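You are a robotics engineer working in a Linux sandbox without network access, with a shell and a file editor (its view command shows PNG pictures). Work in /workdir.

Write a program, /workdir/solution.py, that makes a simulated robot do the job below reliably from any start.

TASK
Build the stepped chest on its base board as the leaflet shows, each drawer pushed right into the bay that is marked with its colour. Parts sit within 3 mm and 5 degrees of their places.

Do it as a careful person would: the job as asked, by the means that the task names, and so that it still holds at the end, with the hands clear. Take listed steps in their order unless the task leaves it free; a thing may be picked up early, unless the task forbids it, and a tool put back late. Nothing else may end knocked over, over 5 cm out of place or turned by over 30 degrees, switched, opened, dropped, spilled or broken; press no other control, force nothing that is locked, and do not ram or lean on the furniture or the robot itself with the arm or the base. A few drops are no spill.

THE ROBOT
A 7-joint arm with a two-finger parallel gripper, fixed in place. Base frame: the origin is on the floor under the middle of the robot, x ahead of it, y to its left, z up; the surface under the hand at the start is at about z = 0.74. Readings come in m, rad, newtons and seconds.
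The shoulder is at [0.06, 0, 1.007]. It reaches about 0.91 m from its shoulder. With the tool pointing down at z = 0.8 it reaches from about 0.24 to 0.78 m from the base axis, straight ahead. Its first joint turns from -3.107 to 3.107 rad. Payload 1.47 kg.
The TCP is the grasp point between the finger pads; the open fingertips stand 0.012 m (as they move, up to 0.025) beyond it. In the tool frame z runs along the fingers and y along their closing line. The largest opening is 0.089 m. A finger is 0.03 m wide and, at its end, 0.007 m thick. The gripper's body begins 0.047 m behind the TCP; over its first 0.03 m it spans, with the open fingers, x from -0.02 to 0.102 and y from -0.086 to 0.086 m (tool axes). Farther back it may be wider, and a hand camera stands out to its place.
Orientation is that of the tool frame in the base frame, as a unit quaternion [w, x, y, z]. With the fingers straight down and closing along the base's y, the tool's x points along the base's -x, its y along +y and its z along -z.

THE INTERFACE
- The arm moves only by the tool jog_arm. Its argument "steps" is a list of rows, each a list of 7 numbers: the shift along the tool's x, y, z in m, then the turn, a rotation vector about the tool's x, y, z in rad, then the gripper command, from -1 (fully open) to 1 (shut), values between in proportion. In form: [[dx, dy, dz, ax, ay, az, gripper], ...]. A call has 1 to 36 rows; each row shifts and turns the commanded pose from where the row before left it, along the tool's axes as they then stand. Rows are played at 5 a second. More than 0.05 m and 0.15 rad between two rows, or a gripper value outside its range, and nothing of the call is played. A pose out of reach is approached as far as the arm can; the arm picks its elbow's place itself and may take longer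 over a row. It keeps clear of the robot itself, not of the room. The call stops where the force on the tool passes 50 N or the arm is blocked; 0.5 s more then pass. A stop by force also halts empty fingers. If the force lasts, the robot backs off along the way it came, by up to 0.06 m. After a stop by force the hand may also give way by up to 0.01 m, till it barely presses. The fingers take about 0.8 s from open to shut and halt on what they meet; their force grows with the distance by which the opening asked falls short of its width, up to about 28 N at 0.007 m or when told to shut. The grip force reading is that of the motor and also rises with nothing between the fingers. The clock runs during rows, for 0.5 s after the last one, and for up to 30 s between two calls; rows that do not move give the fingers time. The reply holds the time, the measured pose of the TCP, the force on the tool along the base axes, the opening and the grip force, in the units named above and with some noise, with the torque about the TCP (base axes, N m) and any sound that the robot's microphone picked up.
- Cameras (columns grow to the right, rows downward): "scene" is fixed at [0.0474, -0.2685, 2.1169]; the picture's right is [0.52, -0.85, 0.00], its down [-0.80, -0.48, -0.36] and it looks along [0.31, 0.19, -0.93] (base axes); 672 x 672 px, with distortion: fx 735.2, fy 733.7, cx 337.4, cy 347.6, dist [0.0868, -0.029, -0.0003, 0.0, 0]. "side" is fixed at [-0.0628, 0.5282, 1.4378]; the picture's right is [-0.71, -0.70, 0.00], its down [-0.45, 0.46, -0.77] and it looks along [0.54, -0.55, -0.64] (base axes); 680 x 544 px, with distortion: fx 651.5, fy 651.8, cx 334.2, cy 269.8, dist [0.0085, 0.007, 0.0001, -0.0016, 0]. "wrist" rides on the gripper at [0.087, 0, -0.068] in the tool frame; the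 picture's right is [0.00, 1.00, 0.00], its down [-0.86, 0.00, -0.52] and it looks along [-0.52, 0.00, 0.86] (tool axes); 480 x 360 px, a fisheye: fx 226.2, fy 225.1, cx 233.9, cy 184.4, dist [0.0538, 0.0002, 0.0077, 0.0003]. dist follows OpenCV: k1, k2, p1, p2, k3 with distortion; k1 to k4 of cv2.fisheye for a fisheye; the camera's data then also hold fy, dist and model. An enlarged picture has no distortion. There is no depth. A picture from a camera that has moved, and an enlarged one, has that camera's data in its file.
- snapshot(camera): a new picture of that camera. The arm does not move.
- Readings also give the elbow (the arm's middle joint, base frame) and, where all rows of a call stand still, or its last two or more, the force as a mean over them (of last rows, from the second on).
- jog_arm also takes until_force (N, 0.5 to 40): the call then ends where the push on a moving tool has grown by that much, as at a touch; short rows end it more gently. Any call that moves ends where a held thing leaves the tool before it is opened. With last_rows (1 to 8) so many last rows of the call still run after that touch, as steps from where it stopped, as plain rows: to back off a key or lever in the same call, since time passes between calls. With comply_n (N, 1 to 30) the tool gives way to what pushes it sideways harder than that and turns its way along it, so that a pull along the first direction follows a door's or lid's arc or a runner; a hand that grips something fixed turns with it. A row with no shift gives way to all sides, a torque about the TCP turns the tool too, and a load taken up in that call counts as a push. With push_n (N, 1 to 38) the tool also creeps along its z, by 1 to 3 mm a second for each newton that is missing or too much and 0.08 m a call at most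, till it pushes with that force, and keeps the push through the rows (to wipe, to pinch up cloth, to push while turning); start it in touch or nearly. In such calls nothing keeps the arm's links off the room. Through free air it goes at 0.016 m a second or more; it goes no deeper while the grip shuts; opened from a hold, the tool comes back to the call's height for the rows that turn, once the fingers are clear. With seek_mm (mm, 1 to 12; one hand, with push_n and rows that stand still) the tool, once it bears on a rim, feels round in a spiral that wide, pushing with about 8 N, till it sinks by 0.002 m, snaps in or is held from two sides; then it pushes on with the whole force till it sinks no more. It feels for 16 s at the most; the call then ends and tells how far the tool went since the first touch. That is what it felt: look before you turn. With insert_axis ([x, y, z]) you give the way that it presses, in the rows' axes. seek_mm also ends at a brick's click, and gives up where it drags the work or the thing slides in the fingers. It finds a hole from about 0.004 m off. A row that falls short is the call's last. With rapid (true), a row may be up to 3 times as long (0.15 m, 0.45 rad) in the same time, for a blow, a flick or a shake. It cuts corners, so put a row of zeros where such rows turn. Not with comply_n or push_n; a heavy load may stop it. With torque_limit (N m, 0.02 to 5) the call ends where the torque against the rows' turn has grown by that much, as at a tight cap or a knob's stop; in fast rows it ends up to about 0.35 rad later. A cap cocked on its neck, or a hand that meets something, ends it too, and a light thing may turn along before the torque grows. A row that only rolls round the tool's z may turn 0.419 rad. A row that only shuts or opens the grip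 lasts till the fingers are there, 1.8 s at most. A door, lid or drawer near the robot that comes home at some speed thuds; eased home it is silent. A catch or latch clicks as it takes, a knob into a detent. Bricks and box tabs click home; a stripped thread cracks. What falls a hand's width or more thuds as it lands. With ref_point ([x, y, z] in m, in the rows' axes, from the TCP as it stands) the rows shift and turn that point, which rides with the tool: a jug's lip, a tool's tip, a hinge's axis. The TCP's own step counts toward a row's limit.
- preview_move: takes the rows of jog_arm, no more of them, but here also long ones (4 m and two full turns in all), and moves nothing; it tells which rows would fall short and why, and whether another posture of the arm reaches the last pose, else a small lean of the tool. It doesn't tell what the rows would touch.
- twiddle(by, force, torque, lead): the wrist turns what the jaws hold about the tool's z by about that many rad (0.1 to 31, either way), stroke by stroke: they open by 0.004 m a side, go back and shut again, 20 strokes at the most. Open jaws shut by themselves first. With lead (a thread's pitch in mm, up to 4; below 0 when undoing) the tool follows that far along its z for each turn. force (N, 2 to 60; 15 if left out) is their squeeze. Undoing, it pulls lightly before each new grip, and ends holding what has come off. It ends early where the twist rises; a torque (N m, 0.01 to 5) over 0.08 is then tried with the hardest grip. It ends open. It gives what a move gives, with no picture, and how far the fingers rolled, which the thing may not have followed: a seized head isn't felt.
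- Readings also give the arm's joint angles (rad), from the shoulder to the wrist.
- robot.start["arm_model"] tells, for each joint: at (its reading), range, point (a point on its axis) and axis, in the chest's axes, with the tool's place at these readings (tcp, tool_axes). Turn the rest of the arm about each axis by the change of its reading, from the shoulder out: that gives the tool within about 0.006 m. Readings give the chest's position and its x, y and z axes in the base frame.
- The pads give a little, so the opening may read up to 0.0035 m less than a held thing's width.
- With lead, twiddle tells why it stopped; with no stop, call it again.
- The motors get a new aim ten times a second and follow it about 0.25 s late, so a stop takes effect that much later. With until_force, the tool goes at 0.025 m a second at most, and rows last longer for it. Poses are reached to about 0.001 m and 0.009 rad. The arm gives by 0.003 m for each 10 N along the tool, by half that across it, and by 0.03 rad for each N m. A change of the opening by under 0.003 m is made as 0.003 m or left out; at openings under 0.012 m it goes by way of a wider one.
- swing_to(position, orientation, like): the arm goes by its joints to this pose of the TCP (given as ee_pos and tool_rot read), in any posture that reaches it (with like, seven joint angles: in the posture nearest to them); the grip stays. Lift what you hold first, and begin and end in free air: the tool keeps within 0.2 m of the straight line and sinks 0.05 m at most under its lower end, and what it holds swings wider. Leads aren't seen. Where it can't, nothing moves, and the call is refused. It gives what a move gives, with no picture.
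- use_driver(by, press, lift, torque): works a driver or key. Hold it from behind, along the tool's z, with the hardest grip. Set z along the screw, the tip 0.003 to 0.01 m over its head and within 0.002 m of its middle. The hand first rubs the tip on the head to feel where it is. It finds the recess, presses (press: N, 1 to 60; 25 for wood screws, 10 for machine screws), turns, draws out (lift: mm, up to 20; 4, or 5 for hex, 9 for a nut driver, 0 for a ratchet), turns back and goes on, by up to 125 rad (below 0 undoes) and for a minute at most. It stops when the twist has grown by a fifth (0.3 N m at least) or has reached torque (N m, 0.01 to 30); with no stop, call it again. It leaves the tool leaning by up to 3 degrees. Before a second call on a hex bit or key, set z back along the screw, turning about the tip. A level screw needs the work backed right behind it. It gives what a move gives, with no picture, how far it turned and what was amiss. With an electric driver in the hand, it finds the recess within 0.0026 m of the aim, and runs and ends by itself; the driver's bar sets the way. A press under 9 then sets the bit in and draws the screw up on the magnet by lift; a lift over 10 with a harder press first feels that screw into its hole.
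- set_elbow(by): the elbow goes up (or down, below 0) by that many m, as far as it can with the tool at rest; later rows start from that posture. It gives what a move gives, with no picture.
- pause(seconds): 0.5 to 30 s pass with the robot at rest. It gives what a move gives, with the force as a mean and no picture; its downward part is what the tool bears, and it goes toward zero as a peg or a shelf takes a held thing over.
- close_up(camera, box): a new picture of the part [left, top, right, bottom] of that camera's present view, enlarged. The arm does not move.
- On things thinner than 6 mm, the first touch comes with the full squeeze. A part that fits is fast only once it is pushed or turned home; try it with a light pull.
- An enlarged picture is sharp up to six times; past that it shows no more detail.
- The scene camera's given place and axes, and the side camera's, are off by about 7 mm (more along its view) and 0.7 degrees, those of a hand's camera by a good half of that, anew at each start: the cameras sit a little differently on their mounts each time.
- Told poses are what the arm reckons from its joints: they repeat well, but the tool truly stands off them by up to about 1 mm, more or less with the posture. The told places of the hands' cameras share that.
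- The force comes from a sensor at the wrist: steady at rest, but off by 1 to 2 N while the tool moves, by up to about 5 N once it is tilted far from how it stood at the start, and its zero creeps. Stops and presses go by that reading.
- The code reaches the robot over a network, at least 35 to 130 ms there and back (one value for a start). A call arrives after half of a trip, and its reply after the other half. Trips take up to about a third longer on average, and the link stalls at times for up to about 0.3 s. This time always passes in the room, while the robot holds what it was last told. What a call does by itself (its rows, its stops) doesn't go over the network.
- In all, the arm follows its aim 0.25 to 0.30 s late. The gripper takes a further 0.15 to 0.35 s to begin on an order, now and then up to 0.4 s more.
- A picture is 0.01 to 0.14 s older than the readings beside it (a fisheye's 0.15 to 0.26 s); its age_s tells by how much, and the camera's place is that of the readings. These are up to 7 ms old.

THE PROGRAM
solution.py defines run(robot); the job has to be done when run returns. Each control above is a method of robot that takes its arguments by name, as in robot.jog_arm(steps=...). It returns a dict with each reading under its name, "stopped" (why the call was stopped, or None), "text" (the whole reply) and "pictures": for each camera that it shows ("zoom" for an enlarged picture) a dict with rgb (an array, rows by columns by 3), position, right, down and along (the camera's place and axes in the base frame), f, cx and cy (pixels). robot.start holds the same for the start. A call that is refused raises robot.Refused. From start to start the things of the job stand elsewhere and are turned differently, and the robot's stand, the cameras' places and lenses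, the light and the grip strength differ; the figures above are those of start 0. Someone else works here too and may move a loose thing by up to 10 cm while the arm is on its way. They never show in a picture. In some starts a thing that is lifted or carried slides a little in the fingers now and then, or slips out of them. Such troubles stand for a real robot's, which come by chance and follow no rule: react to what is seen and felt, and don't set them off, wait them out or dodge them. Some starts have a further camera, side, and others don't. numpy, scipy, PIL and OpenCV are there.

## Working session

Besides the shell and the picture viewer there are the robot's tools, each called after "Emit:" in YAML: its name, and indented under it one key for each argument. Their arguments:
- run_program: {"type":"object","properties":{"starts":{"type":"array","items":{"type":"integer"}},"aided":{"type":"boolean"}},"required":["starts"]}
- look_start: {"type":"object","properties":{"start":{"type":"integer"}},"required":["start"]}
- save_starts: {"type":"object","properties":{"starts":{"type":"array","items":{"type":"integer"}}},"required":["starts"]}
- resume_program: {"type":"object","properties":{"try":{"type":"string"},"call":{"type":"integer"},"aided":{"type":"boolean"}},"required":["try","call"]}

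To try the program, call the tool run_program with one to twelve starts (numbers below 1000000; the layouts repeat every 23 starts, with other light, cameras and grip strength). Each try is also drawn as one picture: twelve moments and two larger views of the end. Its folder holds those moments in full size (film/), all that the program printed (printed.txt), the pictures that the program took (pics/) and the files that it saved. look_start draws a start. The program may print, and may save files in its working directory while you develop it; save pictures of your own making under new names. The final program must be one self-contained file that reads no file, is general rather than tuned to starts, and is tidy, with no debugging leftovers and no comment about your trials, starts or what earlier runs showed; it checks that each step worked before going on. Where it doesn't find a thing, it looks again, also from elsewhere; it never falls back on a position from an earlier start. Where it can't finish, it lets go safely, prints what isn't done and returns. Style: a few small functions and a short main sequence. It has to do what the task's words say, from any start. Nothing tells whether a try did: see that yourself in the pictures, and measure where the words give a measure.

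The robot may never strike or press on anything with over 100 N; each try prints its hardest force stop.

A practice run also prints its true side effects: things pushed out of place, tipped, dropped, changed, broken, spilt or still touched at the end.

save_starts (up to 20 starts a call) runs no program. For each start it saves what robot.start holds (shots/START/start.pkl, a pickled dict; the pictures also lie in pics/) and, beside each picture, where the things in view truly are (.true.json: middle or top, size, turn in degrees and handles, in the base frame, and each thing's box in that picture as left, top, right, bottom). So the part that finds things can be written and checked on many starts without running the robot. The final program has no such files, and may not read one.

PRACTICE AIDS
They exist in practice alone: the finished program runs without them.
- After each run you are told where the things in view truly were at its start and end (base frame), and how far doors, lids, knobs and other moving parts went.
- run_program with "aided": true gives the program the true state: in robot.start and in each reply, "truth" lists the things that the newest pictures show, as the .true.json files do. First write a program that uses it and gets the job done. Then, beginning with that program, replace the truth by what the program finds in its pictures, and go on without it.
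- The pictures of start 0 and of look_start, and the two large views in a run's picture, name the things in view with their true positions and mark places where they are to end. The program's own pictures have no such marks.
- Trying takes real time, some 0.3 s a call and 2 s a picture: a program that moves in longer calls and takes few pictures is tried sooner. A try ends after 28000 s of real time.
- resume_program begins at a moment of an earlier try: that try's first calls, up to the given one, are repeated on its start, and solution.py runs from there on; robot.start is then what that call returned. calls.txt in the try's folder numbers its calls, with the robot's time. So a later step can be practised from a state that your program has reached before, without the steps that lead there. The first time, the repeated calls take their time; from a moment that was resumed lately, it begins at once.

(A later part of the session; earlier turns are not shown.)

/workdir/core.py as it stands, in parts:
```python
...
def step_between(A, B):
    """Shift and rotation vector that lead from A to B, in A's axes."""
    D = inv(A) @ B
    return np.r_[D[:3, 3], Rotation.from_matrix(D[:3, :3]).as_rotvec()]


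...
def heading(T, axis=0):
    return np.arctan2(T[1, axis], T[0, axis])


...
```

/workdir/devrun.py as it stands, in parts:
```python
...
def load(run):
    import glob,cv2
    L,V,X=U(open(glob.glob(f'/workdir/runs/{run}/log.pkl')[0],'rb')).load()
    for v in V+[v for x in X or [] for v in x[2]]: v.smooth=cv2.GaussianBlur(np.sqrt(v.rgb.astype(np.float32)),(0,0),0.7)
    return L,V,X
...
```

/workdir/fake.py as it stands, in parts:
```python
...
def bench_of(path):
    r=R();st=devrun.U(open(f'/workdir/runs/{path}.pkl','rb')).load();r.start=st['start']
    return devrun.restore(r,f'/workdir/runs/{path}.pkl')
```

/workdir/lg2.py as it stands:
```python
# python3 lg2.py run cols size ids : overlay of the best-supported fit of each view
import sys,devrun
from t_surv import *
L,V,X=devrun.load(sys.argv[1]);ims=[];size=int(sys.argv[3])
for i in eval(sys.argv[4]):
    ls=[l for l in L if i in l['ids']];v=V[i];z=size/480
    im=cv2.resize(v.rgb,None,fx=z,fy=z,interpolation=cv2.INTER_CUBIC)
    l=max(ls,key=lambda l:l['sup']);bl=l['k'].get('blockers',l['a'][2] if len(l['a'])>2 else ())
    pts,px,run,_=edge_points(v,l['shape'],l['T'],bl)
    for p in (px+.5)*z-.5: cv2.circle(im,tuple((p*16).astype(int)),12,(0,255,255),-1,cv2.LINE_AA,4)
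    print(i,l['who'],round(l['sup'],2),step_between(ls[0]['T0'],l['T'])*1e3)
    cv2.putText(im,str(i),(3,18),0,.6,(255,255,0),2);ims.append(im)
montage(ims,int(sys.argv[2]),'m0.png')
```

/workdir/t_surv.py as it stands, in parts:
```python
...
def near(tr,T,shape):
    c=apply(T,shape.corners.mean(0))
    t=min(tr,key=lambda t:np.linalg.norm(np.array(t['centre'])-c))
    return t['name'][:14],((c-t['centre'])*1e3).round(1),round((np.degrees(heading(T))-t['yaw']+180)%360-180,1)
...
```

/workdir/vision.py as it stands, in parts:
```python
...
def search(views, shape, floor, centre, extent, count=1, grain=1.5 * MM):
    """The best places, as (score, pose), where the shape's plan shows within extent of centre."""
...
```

View /workdir/m0.png

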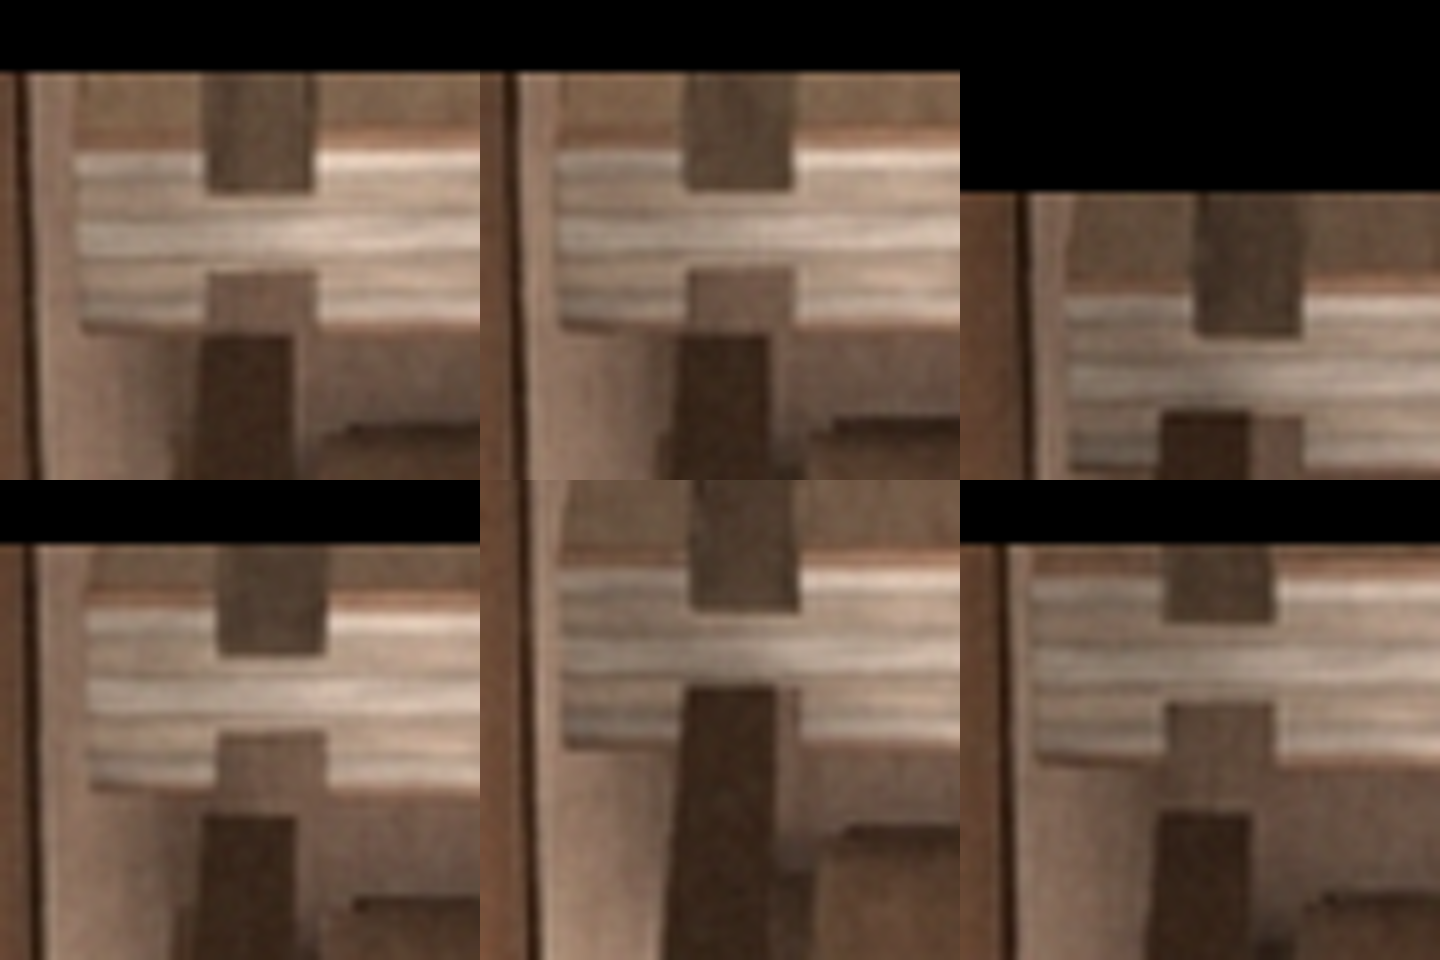

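```bash
cd /workdir && ls runs/033_start27/pics | sed -n '150,160p'; cat runs/033_start27/pics/332_*.json; sed -n '325,334p' runs/033_start27/calls.txt | cut -c1-250; python3 - <<'E'
import devrun,fake
from t_surv import *
np.set_printoptions(precision=5)
b=fake.bench_of('033_start27/cp4')
st=b.arm.robot.start
print({k:v for k,v in st['pictures']['wrist'].items() if k!='rgb'});print(st['ee_pos'],st['tool_rot'])
print(b.eye.mount);print(b.eye.mount[:3,:3].T@b.eye.mount[:3,:3])
L,V,X=devrun.load('033_start27')
print(V[73].told, V[73].tool)
E
```

```text
212_zoom.png
220_zoom.json
220_zoom.png
224_zoom.json
224_zoom.png
225_zoom.json
225_zoom.png
233_zoom.json
233_zoom.png
239_zoom.json
239_zoom.png
325 510.6 s jog_arm
326 512.0 s jog_arm
327 513.2 s jog_arm
328 514.4 s jog_arm
329 515.7 s jog_arm
330 516.9 s jog_arm
331 518.1 s jog_arm
332 518.3 s close_up
333 520.2 s jog_arm
334 521.4 s jog_arm
{'position': array([0.3595, 0.294 , 1.0706]), 'right': array([0.0009, 1.    , 0.0011]), 'down': array([ 0.8565, -0.0013,  0.5163]), 'along': array([ 0.5163,  0.0005, -0.8565]), 'f': 226.2, 'cx': 233.9, 'cy': 184.4, 'fy': 225.1, 'dist': array([0.0538, 0.0002, 0.0077, 0.0003]), 'model': 'fisheye', 'age_s': 0.221}
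[0.446, 0.2935, 1.0024] [0.0, 0.0, 1.0, 0.0]
[[-0.0009 -0.8565 -0.5163  0.0865]
 [ 1.     -0.0013  0.0005  0.0005]
 [-0.0011 -0.5163  0.8565 -0.0682]
 [ 0.      0.      0.      1.    ]]
[[ 1.       0.00004  0.00002]
 [ 0.00004  1.00016 -0.     ]
 [ 0.00002 -0.       1.00016]]
[[-1.      0.0085  0.0024  0.6025]
 [ 0.0085  0.8533  0.5213 -0.0116]
 [ 0.0024  0.5214 -0.8533  1.0928]
 [ 0.      0.      0.      1.    ]] [[-0.00762 -1.00001 -0.00123  0.60357]
 [-1.00001  0.00765  0.00593  0.0753 ]
 [-0.00602  0.0013  -1.00005  1.02512]
 [ 0.       0.       0.       1.     ]]cat: 'runs/033_start27/pics/332_*.json': No such file or directory
```

```bash
cd /workdir && python3 - <<'E'
import devrun,fake,glob
from t_surv import *
np.set_printoptions(precision=1)
for f in sorted(glob.glob('runs/03[3]*/cp0.pkl')+glob.glob('runs/02[78]*/cp0.pkl')):
    b=fake.bench_of(f[5:-4]);M=b.eye.mount
    print(f[5:16],M[:3,3]*1e3, M[:3,0]*1e3,M[:3,2]*1e3, 'err',step_between(np.eye(4),b.eye.error)*1e3)
E
```

```text
027_start0/ [ 86.4   0.  -68.3] [   0.2 1000.     0.1] [-517.6    0.1  855.7] err [-3.7 -0.6 14.1 10.  -7.3 -5.3]
027_start2/ [ 87.   -0.2 -67.9] [  -0.4 1000.     0.6] [-515.8   -0.7  856.7] err [ 1.3  0.9  2.8  6.4 13.1  1.9]
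027_start5/ [ 86.1  -0.1 -68.4] [   0.8 1000.    -0.2] [-516.6    0.6  856.3] err [-0.9  2.7 -3.9 -3.   5.6  0.4]
027_start6/ [ 86.7   0.3 -67.9] [  -0.9 1000.    -1.2] [-516.     0.5  856.6] err [ 0.4  2.9 -8.3 -6.9  2.6  0.4]
027_start7/ [ 86.    0.2 -67.1] [   0. 1000.    1.] [-515.8   -0.9  856.7] err [  1.1   5.  -11.7  -3.5   5.9   6.9]
027_start8/ [ 86.8   0.1 -68. ] [   0.3 1000.    -1. ] [-517.9    1.   855.4] err [-3.1 -0.1  4.3 -5.4  3.6  4. ]
028_start11 [ 86.5  -0.3 -67.8] [   1.1 1000.    -1.3] [-518.6    1.7  855. ] err [ 0.6  3.4 -7.2  2.9  5.4  3.6]
028_start2/ [ 87.   -0.2 -67.9] [  -0.4 1000.     0.6] [-515.8   -0.7  856.7] err [ 1.5  0.6  2.9  5.5 12.6  3. ]
028_start7/ [ 86.    0.2 -67.1] [   0. 1000.    1.] [-515.8   -0.9  856.7] err [  1.1   4.6 -11.2  -4.6   6.4   6. ]
028_start8/ [ 86.8   0.1 -68. ] [   0.3 1000.    -1. ] [-517.9    1.   855.4] err [-3.  -0.2  3.8 -5.5  3.   4.3]
028_start9/ [ 86.7   0.  -68.3] [  -0.9 1000.    -0.5] [-516.8   -0.1  856.1] err [ 0.6  1.6  3.8 -6.8 -1.9  7.2]
033_start10 [ 86.3  -0.4 -68.2] [   0.2 1000.    -1.5] [-517.4    1.5  855.7] err [-0.2  0.2 -0.9  0.9 -4.1  7.4]
033_start23 [ 87.1   0.2 -68.2] [  -1.3 1000.     1.1] [-517.6   -1.7  855.7] err [ 4.   5.  -0.1 -1.8  3.6  1.8]
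033_start27 [ 86.5   0.5 -68.2] [  -0.9 1000.    -1.1] [-516.3    0.5  856.5] err [ 1.5 -1.2 -6.7 -4.   1.8 -2.1]
033_start28 [ 87.    0.3 -68.3] [  -0.7 1000.     1.5] [-517.7   -1.7  855.5] err [-2.3  0.7  2.8  2.1 -4.5  0.3]
033_start29 [ 86.2  -0.3 -68. ] [   2.1 1000.     0.4] [-518.4    0.8  855.2] err [ 4.3 -1.   0.8 -6.1 -4.8  7.4]
033_start7/ [ 86.    0.2 -67.1] [   0. 1000.    1.] [-515.8   -0.9  856.7] err [  1.    4.6 -11.2  -4.4   6.4   5.6]
```

```bash
cd /workdir && ls runs/033_start27/pics | tail -8; cat runs/033_start27/pics/212_zoom.json; echo; python3 - <<'E'
import devrun,fake,glob,json,re
from t_surv import *
np.set_printoptions(precision=2)
for run in ('033_start27','033_start29','033_start7','033_start10'):
    b=fake.bench_of(run+'/cp0');L,V,X=devrun.load(run)
    P=np.array([[float(x) for x in re.search(r' p\[(.*?)\]',l).group(1).split()] for l in open(f'runs/{run}/trace.txt') if ' p[' in l])
    D=[]
    for v in V:
        t=v.tool;d=P-t[:3,3]*1e3;k=np.linalg.norm(d,axis=1);near=np.nonzero(k<1.3)[0]
        if len(near)==1: D.append(d[near[0]]@t[:3,:3])
    D=np.array(D);print(run,len(D),D.mean(0),D.std(0),'mount',b.eye.mount[:3,3]*1e3,'corrected',b.eye.mount[:3,3]*1e3-D.mean(0))
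E
```

```text
982_zoom.json
982_zoom.png
989_zoom.json
989_zoom.png
990_zoom.json
990_zoom.png
994_zoom.json
994_zoom.png
{"position": [0.6277, 0.2465, 0.957], "right": [-0.204, -0.979, 0.0008], "down": [-0.8135, 0.1691, -0.5565], "along": [0.5446, -0.1141, -0.8309], "f": 925.2, "cx": 243.8, "cy": 25.1, "age_s": 0.24}
033_start27 113 [0.15 0.46 0.02] [0.26 0.23 0.18] mount [ 86.5   0.5 -68.2] corrected [ 86.35   0.04 -68.22]
033_start29 95 [-0.37 -0.21 -0.05] [0.26 0.16 0.16] mount [ 86.2   -0.34 -68.  ] corrected [ 86.57  -0.13 -67.95]
033_start7 88 [0.09 0.11 0.05] [0.2  0.23 0.16] mount [ 86.    0.2 -67.1] corrected [ 85.91   0.09 -67.15]
033_start10 44 [-0.26 -0.31 -0.18] [0.22 0.17 0.18] mount [ 86.34  -0.4  -68.23] corrected [ 86.6   -0.09 -68.05]
```

```bash
cd /workdir && python3 lg2.py 033_start29 3 520 '[133,134,135,136,138,139]'; sed -n '/^6[89][0-9] /p;/^70[0-9] /p' runs/033_start29/trace.txt | cut -c1-150
```

```text
133 fitted 0.99 [-0.7 -0.8  0.6  0.5 -7.7 -7.7]
134 measure_guides 0.93 [-0.4  0.3 -0.3  0.5 -0.9 -0.3]
135 fitted 0.97 [  0.5  -0.7   0.    1.2 -17.1 -30. ]
136 fitted 0.94 [-0.   0.   0.1  0.1  0.2 -1.1]
138 measure_guides 0.95 [-0.6  0.3 -0.4  0.7 -0.7 -0.2]
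139 fitted 0.97 [ 0.4  0.3 -0.1 11.2 -5.4 -2.6]
680 jog_arm take/grip/dropping p[ 648.5 -451.6  828.4] q-0.27 1.12 -0.64 0.93 0.29 1.03 -2.18 w18.4 F[ 0.7 -0.1 -0.7]  
681 jog_arm fit_crest/take/grip p[ 648.3 -452.   798.8] q-0.28 1.16 -0.62 0.95 0.30 0.97 -2.17 w18.4 F[ 0.8  0.2 -0.4]  
682 jog_arm take/grip/set_opening p[ 648.2 -452.   798.9] q-0.28 1.16 -0.62 0.95 0.30 0.97 -2.17 w6.0 F[ 0.9  0.2 -0.1]  
683 jog_arm take/grip/dropping p[ 648.1 -452.1  829.5] q-0.28 1.11 -0.62 0.94 0.28 1.02 -2.17 w6.0 F[ 0.6  0.  -0.4]  
685 jog_arm insert/carry/dropping p[624.1  31.9 949.8] q0.87 0.51 -0.85 1.63 0.03 1.18 -1.50 w6.0 F[ 0.6  0.  -0.4]  
688 jog_arm fit_crest/insert/dropping p[594.2  32.3 945.3] q0.96 0.41 -0.89 1.78 -0.04 1.13 -1.44 w6.0 F[ 0.8  0.  -0.4]  
689 jog_arm insert/line_up/settle p[594.6  32.3 937.8] q0.95 0.41 -0.88 1.79 -0.04 1.11 -1.44 w6.0 F[ 0.9  0.2 -0.3]  
691 jog_arm insert/line_up/settle p[595.2  31.8 936.9] q0.97 0.41 -0.90 1.80 -0.02 1.10 -1.48 w6.0 F[ 0.8  0.  -0.4]  
692 jog_arm line_up/settle/dropping p[595.3  30.9 936.9] q0.97 0.42 -0.90 1.80 -0.02 1.10 -1.49 w6.0 F[ 0.8  0.1 -0.3]  
693 jog_arm line_up/settle/dropping p[595.   31.7 937.1] q0.97 0.41 -0.90 1.80 -0.02 1.10 -1.48 w6.0 F[ 0.7  0.  -0.2]  
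695 jog_arm insert/press/glide p[595.6  31.6 936.1] q0.96 0.42 -0.90 1.80 -0.02 1.10 -1.48 w6.0 F[ 0.6 -0.3  0. ] stopped in row 5: the force on the t
696 jog_arm fit_crest/insert/glide p[594.8  31.6 943.9] q0.97 0.40 -0.90 1.79 -0.03 1.12 -1.48 w6.0 F[ 0.7 -0.2 -0.7]  
697 jog_arm fit_crest/insert/dropping p[624.7  30.7 949.2] q0.87 0.51 -0.85 1.63 0.03 1.18 -1.54 w6.0 F[ 0.8 -0.1 -0.6]  
700 jog_arm fit_crest/insert/dropping p[594.1  31.2 944.7] q0.98 0.38 -0.90 1.82 -0.06 1.09 -1.46 w6.0 F[ 0.9 -0.4 -0.5]  
701 jog_arm insert/line_up/settle p[594.4  31.6 937.2] q0.97 0.39 -0.89 1.83 -0.06 1.07 -1.45 w6.0 F[ 0.9 -0.2 -0.3]  
702 jog_arm line_up/settle/dropping p[595.4  32.  937.4] q0.97 0.39 -0.89 1.82 -0.05 1.07 -1.46 w6.0 F[ 0.7 -0.3 -0.5]  
703 jog_arm line_up/settle/dropping p[594.6  30.8 937.2] q0.97 0.39 -0.89 1.83 -0.06 1.07 -1.46 w6.0 F[ 0.8 -0.2 -0.5]  
704 jog_arm line_up/settle/dropping p[594.1  31.9 937.3] q0.98 0.38 -0.89 1.84 -0.06 1.06 -1.45 w6.0 F[ 0.7 -0.3 -0.6]  
705 jog_arm line_up/settle/dropping p[595.6  31.2 937.2] q0.97 0.38 -0.89 1.84 -0.06 1.06 -1.46 w6.0 F[ 0.6  0.  -0.6]  
706 jog_arm line_up/settle/dropping p[594.1  31.9 937.3] q0.97 0.38 -0.89 1.84 -0.06 1.06 -1.45 w6.0 F[ 0.7 -0.1 -0.5]  
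707 jog_arm line_up/settle/dropping p[595.1  31.2 937.6] q0.96 0.39 -0.89 1.82 -0.06 1.07 -1.45 w6.0 F[ 0.7 -0.2 -0.4]  
709 jog_arm insert/press/glide p[594.9  31.  936. ] q0.96 0.39 -0.88 1.83 -0.06 1.07 -1.45 w6.0 F[ 0.7  0.  -0.1] stopped in row 4: the force on the t
```

View /workdir/m0.png

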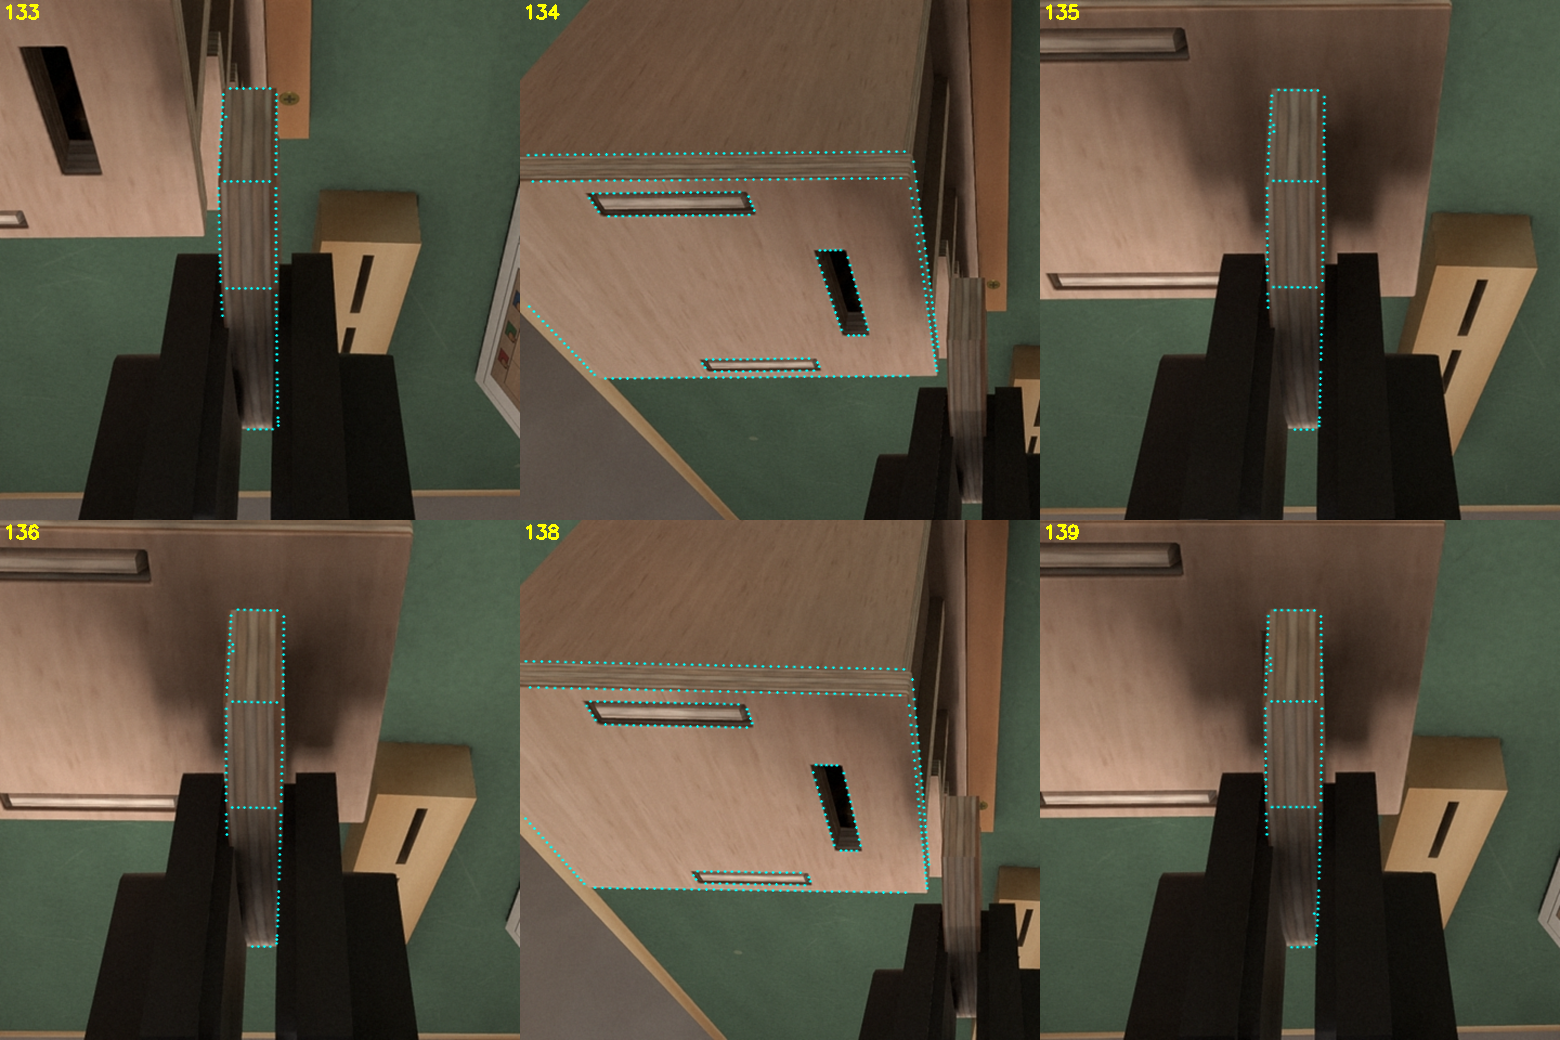

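```bash
cd /workdir && tail -n +8 runs/033_start10/dbg.txt | cut -c1-900; tail -32 runs/033_start10/trace.txt | cut -c1-170
```

```text
medium ba 0.92 c19h0 held 0.86 SLID 0.93 [ 0.3  0.5  0.5 -0.4 -2.8 -6.5] held 0.95 left 6.2 ok 0.99 0.3  cp6@199 v48
short bac 0.82 c20h0 
!! short back panel: it slipped out of the fingers @210 w0.0 [254.  85.  84.] hunt0 0.79 exam 0.82 0.86 0.74 0.82 0.82 0.80 [325.  40. -16.] [0.02, -1.0, 0.01] 
  restage w53 lean 0.02 0.01 to [340. -90. -16.] [ 0. -1.  0.] @243 short bac 0.86 w-23.4 
!! short back panel: the fingers did not close on it @250 w29.2 [326.  45.   9.] hunt1 0.89 exam 0.85 0.90 0.82 0.89 0.84 0.85 [322.  41. -16.] [-0.0, -1.0, 0.0] 
  restage w53 lean 0.00 0.00 to [340. -90. -16.] [ 0. -1.  0.] @283 short bac 0.77 c9h20 held 0.85 SLID 0.92 [ 0.7 -2.8  2.8 37.7 -3.2 -9.6] room -5.5 
!! short back panel: it lies wrongly in the hand @295 w52.8 [336. -95.  17.] TROUBLE there is no place to put it down
cpx@ 295
cpu 79
250 jog_arm take/grip/set_opening p[ 559.  -256.3  768.5] q0.29 0.83 -0.90 1.81 0.84 0.93 2.51 w29.2 F[0.  1.8 5.4] stopped in row 1: the force on the tool passed its lim
251 jog_arm fit/back_off/set_opening p[ 557.3 -259.3  767.8] q0.29 0.84 -0.91 1.81 0.84 0.93 2.52 w38.0 F[-1.4 -1.7  5.6]  
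252 jog_arm run/fit/back_off p[ 556.8 -257.3  794.1] q0.31 0.79 -0.95 1.81 0.80 0.97 2.54 w37.2 F[-0.7 -0.2  0. ]  
253 jog_arm hunt/look_around/travel p[ 549.4 -252.2 1070.4] q0.39 0.49 -1.19 1.40 0.46 1.55 2.76 w88.4 F[-0.4  0.2  0.3]  
254 swing_to look_around/travel/swing p[ 528.9 -242.8 1069.8] q-0.29 0.01 -0.19 1.80 0.01 1.14 -0.05 w88.4 F[-0.3 -0.5  0.2]  
255 jog_arm look_around/travel/dropping p[ 528.9 -242.8 1069.8] q-0.29 0.00 -0.19 1.80 0.01 1.14 -0.05 w88.4 F[-0.3 -0.1  0.2]  
257 swing_to look_around/travel/swing p[ 474.7 -357.9 1070.5] q-0.99 0.22 0.09 1.55 0.47 1.41 -0.49 w88.4 F[-1.1 -0.1 -0.1]  
258 jog_arm look_around/travel/dropping p[ 474.9 -357.9 1070.3] q-0.99 0.22 0.09 1.54 0.47 1.41 -0.48 w88.4 F[-1.  -0.1  0.1]  
260 swing_to look_around/travel/swing p[ 550.3 -249.5 1070.5] q-0.47 0.49 0.01 1.05 -0.01 1.80 -0.04 w88.4 F[-1.  -0.2  0.3]  
261 jog_arm look_around/travel/dropping p[ 550.7 -248.2 1069.8] q-0.47 0.49 0.01 1.06 -0.01 1.80 -0.04 w88.4 F[-0.9 -0.1  0. ]  
263 swing_to look_around/travel/swing p[ 581.  -127.  1069.6] q0.00 0.14 -0.05 1.66 -0.49 1.35 0.43 w88.4 F[-0.3 -0.9  0.3]  
264 jog_arm look_around/travel/dropping p[ 581.  -127.  1070.6] q0.00 0.14 -0.05 1.65 -0.49 1.35 0.43 w88.4 F[-0.4 -0.8  0.2]  
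266 swing_to look_around/travel/swing p[ 472.2 -216.9 1069.9] q-2.40 -1.01 1.15 1.72 0.93 1.84 2.39 w88.4 F[-0.7  0.2  0.2]  
267 jog_arm look_around/travel/dropping p[ 471.8 -215.1 1070. ] q-2.39 -1.01 1.15 1.72 0.93 1.84 2.39 w88.4 F[-0.5 -0.1  0.2]  
269 swing_to look_around/travel/swing p[ 524.7 -238.1 1069.9] q-0.59 -0.02 0.11 1.82 0.02 1.14 -0.06 w88.4 F[-0.4 -0.3  0.2]  
270 jog_arm look_around/travel/dropping p[ 524.6 -239.9 1070.2] q-0.59 -0.01 0.11 1.82 0.02 1.14 -0.06 w88.4 F[-0.7 -0.2  0.2]  
272 swing_to look_around/travel/swing p[ 471.2 -354.3 1070.2] q-0.98 0.20 0.07 1.57 0.48 1.41 -0.50 w88.4 F[-1.3  0.1  0. ]  
273 jog_arm look_around/travel/dropping p[ 471.3 -354.2 1070.2] q-0.98 0.20 0.07 1.56 0.48 1.42 -0.50 w88.4 F[-1.2  0.  -0.2]  
275 swing_to look_around/travel/swing p[ 551.7 -248.  1070.7] q-0.46 0.49 -0.01 1.04 -0.01 1.80 -0.04 w88.4 F[0.  0.2 0. ]  
276 jog_arm look_around/travel/dropping p[ 550.4 -246.7 1069.1] q-0.46 0.47 -0.01 1.08 0.00 1.78 -0.04 w88.4 F[-1.2  0.1  0.1]  
278 swing_to look_around/travel/swing p[ 575.8 -122.7 1070.1] q-0.08 0.12 0.05 1.68 -0.51 1.35 0.45 w88.4 F[-0.8 -0.9  0.4]  
279 jog_arm look_around/travel/dropping p[ 576.8 -123.2 1070. ] q-0.08 0.13 0.05 1.67 -0.50 1.36 0.44 w88.4 F[-0.2 -1.3  0.3]  
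281 swing_to look_around/travel/swing p[ 468.  -212.8 1069.5] q-2.33 -0.93 1.18 1.75 0.86 1.78 2.43 w88.4 F[-0.5 -0.1  0.4]  
282 jog_arm look_around/travel/dropping p[ 468.4 -211.8 1070.9] q-2.33 -0.93 1.17 1.75 0.85 1.77 2.42 w88.4 F[-0.6 -0.1  0.1]  
284 swing_to grip/travel/swing p[ 547.8 -249.1 1070. ] q0.40 0.48 -1.19 1.41 0.44 1.54 2.77 w88.4 F[-0.8 -0.2 -0.2]  
285 jog_arm grip/travel/dropping p[ 548.3 -248.9  919.6] q0.44 0.56 -1.11 1.77 0.54 1.15 2.69 w64.4 F[-0.8 -0.5  0.3]  
286 jog_arm grip/travel/dropping p[ 548.4 -248.7  813.6] q0.35 0.70 -0.95 1.87 0.70 0.95 2.60 w64.4 F[-1.  -0.1  0.1]  
288 jog_arm take/grip/dropping p[ 548.3 -249.   793.6] q0.34 0.74 -0.93 1.87 0.75 0.92 2.57 w64.4 F[-0.5 -0.2  0. ]  
289 jog_arm fit_panel/take/grip p[ 548.6 -249.2  763.3] q0.30 0.80 -0.88 1.87 0.80 0.87 2.54 w64.4 F[-0.7 -0.1  0.2]  
290 jog_arm take/grip/set_opening p[ 548.7 -249.2  763.5] q0.30 0.80 -0.88 1.87 0.80 0.87 2.54 w52.8 F[-0.6 -0.1  0.1]  
291 jog_arm take/grip/dropping p[ 548.2 -248.9  794.1] q0.34 0.74 -0.93 1.87 0.74 0.92 2.57 w52.8 F[-0.7 -0.2 -0.1]  
293 jog_arm insert/carry/dropping p[ 418.4 -266.5  776.5] q0.43 0.54 -1.05 2.29 0.76 0.71 2.48 w52.8 F[-0.6  0.   0.2]  
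```

```bash
cd /workdir && tail -n +7 runs/033_start23/dbg.txt | cut -c1-1100 | head -40
```

```text
tall back 0.69 c21h60 held 0.93 held 0.96 ok 0.60 0.5 
!! tall back panel: not seen in place @161   hunt0 0.91 exam 0.86 0.81 0.80 0.86 0.62 0.69 [-56.  39.  64.] [0.0, -0.02, 1.0] tall back 0.47 
!! tall back panel: it is not where it was @197 w15.9 [-54.  35. 185.] tall back 0.66 c5h100 held 0.90 held 0.96 left 2.4 ok 0.46 0.7 
!! tall back panel: not seen in place @239   hunt2 0.64 exam 0.44 0.46 0.46 0.53 0.47 0.44 [-60. -24. 128.] [-0.01, -1.0, -0.05] exam 0.85 0.94 0.94 0.85 0.57 0.59 [-57.  38.  63.] [0.0, -0.0, -1.0]  cp5@287 v58
medium ba 0.78 c18h0 held 0.90 held 0.81 SLID 0.88 [ 0.3  0.8  0.9  9.3  3.5 -5.6] again held 0.89 ok 0.34 0.8 
!! medium back panel: not seen in place @310   hunt3 0.87 exam 0.88 0.94 0.69 0.89 0.46 0.58 [ 4. 36. 38.] [-0.02, 0.0, -1.0] medium ba 0.67 c5h120 held 0.56 SLID 0.97 [ -6.    0.6   4.8   5.3  52.9 -12.6] held 0.88 SLID 0.97 [  0.3   0.2  -0.4   1.6 -32.9  -0.6] left 2.8 ok 0.63 1.3  cp6@368 v74
short bac 0.67 c19h0 held 0.82 SLID 0.92 [ 0.5  0.4  0.9  6.8 -0.6 -9.8] held 0.92 ok 0.78 1.6  cp7@393 v79
narrow to 1.00 c21h80 held 0.91 SLID 0.99 [  0.6  -0.2   0.4 -13.9  -0.8   8.1] held 0.98 ok 0.70 2.8 
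!! narrow top board: not seen in place @424   hunt4 0.90 exam 0.96 0.97 0.73 0.72 0.96 0.96 [62.  1. 46.] [0.16, -0.0, 0.99] narrow to 0.98 c17h80 held 1.00 held 0.87 SLID 0.97 [  0.    0.    0.6 -17.2   0.6  -3.4] ok 0.50 1.2 
!! narrow top board: not seen in place @483   hunt5 0.47 exam 0.16 0.20 0.08 0.04 0.65 0.29 [63.  1. 50.] [0.0, 0.0, 1.0] 
  drag [120.   0.   0.] gone narrow top board hunt6 0.94 exam 0.87 0.87 0.63 0.65 0.87 0.87 [61. 61. 26.] [-0.0, 0.9, -0.44] hunt7 0.90 exam 0.98 0.98 0.66 0.65 0.98 0.98 [62. -0. 42.] [-0.0, 0.0, 1.0] 
  drag [-120.    0.    0.] hunt8 0.94 exam 0.99 0.98 0.64 0.64 0.99 0.99 [62. -2. 42.] [0.0, -0.0, 1.0] 
  restage w58 lean 0.60 0.60 to [-179. -176.    6.] [-0. -0.  1.] @620 narrow to 0.91 carry high 
!! narrow top board: the arm found no way there @640 w58.1 [-30. -15. 363.] carry high held 0.93 SLID 1.00 [  -0.     4.    -7.5 -142.7    0.9    0.3] held 0.99 exam 0.17 0.17 0.12 0.14 0.18 0.19 [-18. 151.   6.] [-0.05, -0.58, 0.81] gone narrow top board hunt9 0.89 exam 0.99 0.96 0.57 0.60 1.00 0.99 [-17. 168. -13.] [-0.0, -0.0, 1.0] hunt10 0.89 exam 0.93 0.93 0.62 0.62 0.93 0.93 [62. 76. 15.] [0.0, -0.63, 0.77] 
  restage w58 lean 0.40 0.29 to [-179. -176.    6.] [-0. -0.  1.] @739 narrow to 0.95 c43h40long held 1.00 held 1.00 left 1.4 [-1.  0.  0.] exam 0.97 0.95 0.57 0.60 0.97 0.98 [-180. -176.    6.] [-0.0, -0.0, 1.0] narrow to 1.00 c21h80 held 0.89 SLID 1.00 [ -0.4  -0.5   0.3  -4.5  -3.7 -13.9] held 0.99 ok 0.76 3.3 
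!! narrow top board: not seen in place @809   hunt11 0.87 exam 0.99 0.97 0.71 0.73 0.99 0.99 [62.  0. 47.] [0.15, 0.0, 0.99] 
  drag [120.   0.   0.] hunt12 0.67 exam 0.61 0.67 0.85 0.84 0.61 0.61 [63. -1. 42.] [-0.0, -0.0, 1.0] 
  drag [120.   0.   0.] hunt13 0.82 exam 0.88 0.87 0.62 0.62 0.88 0.87 [62.  1. 42.] [-0.0, -0.0, 1.0] 
  restage w58 lean 0.60 0.60 to [-179. -176.    6.] [-0. -0.  1.] @916 narrow to 1.00 c21h60 held 0.95 held 0.95 exam 0.96 0.98 0.61 0.59 0.96 0.96 [-179. -177.    6.] [-0.0, 0.0, -1.0] narrow to 1.00 c21h80 held 0.88 SLID 0.99 [ -0.2  -0.5  -0.1  -8.6  -5.  -10.8] held 0.98 ok 1.00 1.0  cp8@984 v173

  restage w58 lean 0.00 0.00 to [-179. -176.    6.] [-0. -0.  1.] @984 narrow to 1.00 c27h40 held 1.00 held 0.98 left 1.5 [-1. -0.  0.] exam 0.93 0.95 0.59 0.56 0.93 0.93 [-179. -176.    6.] [0.0, -0.01, -1.0] narrow to 0.91 c19h100 held 0.93 SLID 0.99 [  0.4  -0.7   0.5 -10.6  -2.7   7.6] held 0.99 ok 1.00 1.0  cp9@1050 v186
wide top  0.99 c23h0 held 0.96 held 0.96 ok 0.99 0.8  cp10@1077 v191
shelf boa 0.95 c19h0 held 0.98 held 0.99 left 58.2 [-1. -1. -0.] held 0.97 held 0.98 left 15.6 [-1. -1.  0.] held 0.95 held 0.99 left 60.0 [-1. -1. -0.] held 0.93 held 0.98 push -0.1 ok 1.00 0.5  cp11@1151 v205
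shelf boa 0.90 c19h0 held 1.00 held 1.00 push 0.5 ok 0.99 0.1  cp12@1181 v210
shelf boa 0.95 c18h0 held 0.98 held 1.00 left 56.7 [-1. -1.  0.] held 0.93 held 0.98 push -0.2 ok 0.95 0.3  cp13@1221 v218
left bay  0.04 
!! left bay drawer: it is not where it was @1226 w59.1 [304.  14.  65.] gone left bay drawer hunt14 0.88 exam 0.96 0.44 0.84 0.46 0.96 0.96 [268.  48.   0.] [-0.0, 0.01, 1.0] left bay  1.00 c25h20 held 0.81 held 0.90 push -0.3 ok 0.71 0.7 [ 3. 14. 32.] cp14@1288 v229
left bay  0.88 c18h0 held 0.89 held 0.94 push 0.8 ok 0.80 0.2 [ 2. 14. 35.] cp15@1315 v234
left bay  0.85 c29h20 held 0.95 held 0.94 push 0.9 ok 1.00 0.5 [ 2. 16. 37.] cp16@1341 v239
middle ba 0.79 c25h20 held 0.99 held 0.99 push -0.7 [-2. -2.  0.] ok 0.95 0.6 [21.  5. 27.] cp17@1372 v244
middle ba 0.86 c19h20 held 0.98 held 0.94 push 0.5 ok 0.79 1.0 [22.  6. 30.] cp18@1402 v249

  restage w47 lean 0.00 0.00 to [202. -43.   0.] [-0.  0.  1.] @1402 right bay 0.94 c18h0 held 0.92 held 0.95 exam 0.97 0.37 0.78 0.40 0.97 0.97 [203. -44.   1.] [0.0, 0.01, 1.0] right bay 0.96 c12h0 held 1.00 held 1.00 push -0.3 ok 0.95 0.4 [48. 42. 13.] cp19@1465 v262
crest str 0.71 c32h0 held 0.73 SLID 0.90 [-1.7 -0.2 -0.2 -3.6 40.3 -5. ] held 0.88 left 2.0 ok 0.81 1.5  cp20@1490 v267
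cpu 199
```

```bash
cd /workdir && cat t28.py; python3 t28.py 2>&1 | tail -40; python3 - <<'E'
import devrun
from t_surv import *
L,V,X=devrun.load('033_start23')
print([(l['ids'],l['who'],round(l['sup'],2)) for l in L if l['who']=='in_place'][:14])
E
```

```text
import re,glob,fake
from skills import *
for d in sorted(glob.glob('runs/02[78]_start*')+glob.glob('runs/03[3-9]_start*')):
    try: b=fake.bench_of(d[5:]+'/cp0')
    except Exception as e: continue
    L=open(d+'/trace.txt').read().split('\n');oks=re.findall(r'narrow to [^!]*? ok (\d\.\d+)',open(d+'/dbg.txt').read());o=[]
    P=lambda l:apply(inv(b.chest),np.array(list(map(float,re.search(r' p\[(.*?)\]',l).group(1).split())))/1e3)*1e3
    F=lambda l:re.search(r'F\[(.*?)\]',l).group(1).split()
    for i,l in enumerate(L):
        if re.search(r'/fit_narrow_top p\[',l):
            p=P(l);s=P(L[i-5]);bay=57 if p[0]>30 else 0
            o.append(f"X{s[0]-bay-6.05:+.1f} Y{p[1]-61.9:+.1f} F{F(l)[0]}")
    print(d[5:],[a+' '+k for a,k in zip(o,oks+['?']*9)])
027_start0 ['X+0.0 Y+0.5 F0.1 1.00', 'X-0.3 Y+1.0 F0. 1.00']
027_start2 ['X-0.7 Y+0.4 F0.4 1.00', 'X-0.5 Y+0.6 F0.4 0.99']
027_start5 ['X-0.8 Y-0.2 F0.6 1.00', 'X-1.1 Y+1.2 F0.6 0.97']
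027_start6 ['X-1.0 Y+0.6 F0.1 1.00', 'X-0.1 Y+0.8 F-0.1 0.87']
027_start7 ['X+0.4 Y+0.2 F0.2 1.00', 'X+0.7 Y+0.7 F0.2 1.00']
027_start8 ['X-1.0 Y+0.4 F0.1 0.75', 'X-0.9 Y-0.1 F0.2 1.00']
028_start11 ['X-0.4 Y+0.5 F0.4 1.00', 'X+0.1 Y+0.4 F0.5 1.00']
028_start2 ['X-0.6 Y+0.9 F0.2 1.00', 'X-0.9 Y+0.5 F0.3 0.98']
028_start7 ['X-0.8 Y+0.9 F0.5 1.00', 'X-1.0 Y+0.9 F0.4 0.91']
028_start8 ['X-0.4 Y-0.1 F0.4 1.00', 'X-0.4 Y-0.0 F-0.2 1.00']
028_start9 ['X-1.6 Y+0.1 F1.3 1.00', 'X-0.9 Y+0.2 F0.2 1.00']
033_start10 []
033_start23 ['X-0.8 Y+1.5 F0.1 0.70', 'X-1.0 Y+1.1 F0.6 0.50', 'X-1.0 Y+1.0 F-0.6 0.76', 'X-0.6 Y-0.1 F-0.6 1.00', 'X-0.8 Y+0.8 F-0.7 1.00']
033_start27 ['X+0.0 Y+0.6 F-0.2 1.00', 'X-0.3 Y-0.2 F0.6 1.00']
033_start28 ['X-0.1 Y+0.7 F-0.7 1.00', 'X+0.3 Y+0.8 F-0.2 1.00']
033_start29 ['X-0.2 Y-0.1 F0.2 1.00', 'X-1.5 Y+1.2 F0.3 1.00']
033_start7 ['X-0.9 Y-0.3 F1.9 0.99', 'X-1.4 Y-0.7 F1.3 1.00']
[([16], 'in_place', 0.83), ([21], 'in_place', 0.83), ([26], 'in_place', 0.77), ([31], 'in_place', 0.86), ([36], 'in_place', 0.6), ([47], 'in_place', 0.46), ([63], 'in_place', 0.34), ([73], 'in_place', 0.63), ([78], 'in_place', 0.78), ([83], 'in_place', 0.7), ([93], 'in_place', 0.5), ([144], 'in_place', 0.76), ([172], 'in_place', 1.0), ([185], 'in_place', 1.0)]
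```

```bash
cd /workdir && python3 - <<'E'
import devrun,fake,glob
from t_surv import *
np.set_printoptions(precision=1)
for f in sorted(glob.glob('runs/03[3]*/cp0.pkl')+glob.glob('runs/028*/cp0.pkl')):
    b=fake.bench_of(f[5:-4]);print(f[5:16],b.chest[:3,3]*1e3,round((heading(b.chest)+np.pi/2)*1e3,1))
E
python3 lg2.py 033_start23 3 520 '[83,93,144,36,47,63]'
```

```text
028_start11 [516.2 -81.  758. ] -1.2
028_start2/ [514.7  69.6 758.3] -2.2
028_start7/ [564.1 -80.5 758.4] -1.0
028_start8/ [ 514.9 -129.8  758. ] -0.6
028_start9/ [514.7 -80.3 758.5] -0.7
033_start10 [514.1  69.7 759. ] -1.4
033_start23 [515.  -30.4 758. ] -1.1
033_start27 [564.9  20.4 758.2] 0.4
033_start28 [515.2 -80.7 758.3] -0.4
033_start29 [565.7 -29.7 758.2] 0.0
033_start7/ [564.2 -80.5 758.4] -0.8
83 in_place 0.7 [-0.6  0.3  2.4 -1.6 -4.3 -5. ]
93 in_place 0.5 [ 0.  -0.6  1.1  0.2  0.9 -1.9]
144 in_place 0.76 [-0.9  0.5  2.9 -2.1 -3.8  4.5]
36 in_place 0.6 [ 0.  -0.1  0.   3.5 -0.1 -0.7]
47 in_place 0.46 [-0.  -0.   0.2  3.2 -2.5 -4.5]
63 in_place 0.34 [-0.   0.2  0.1 -6.4 -0.2  4. ]
```

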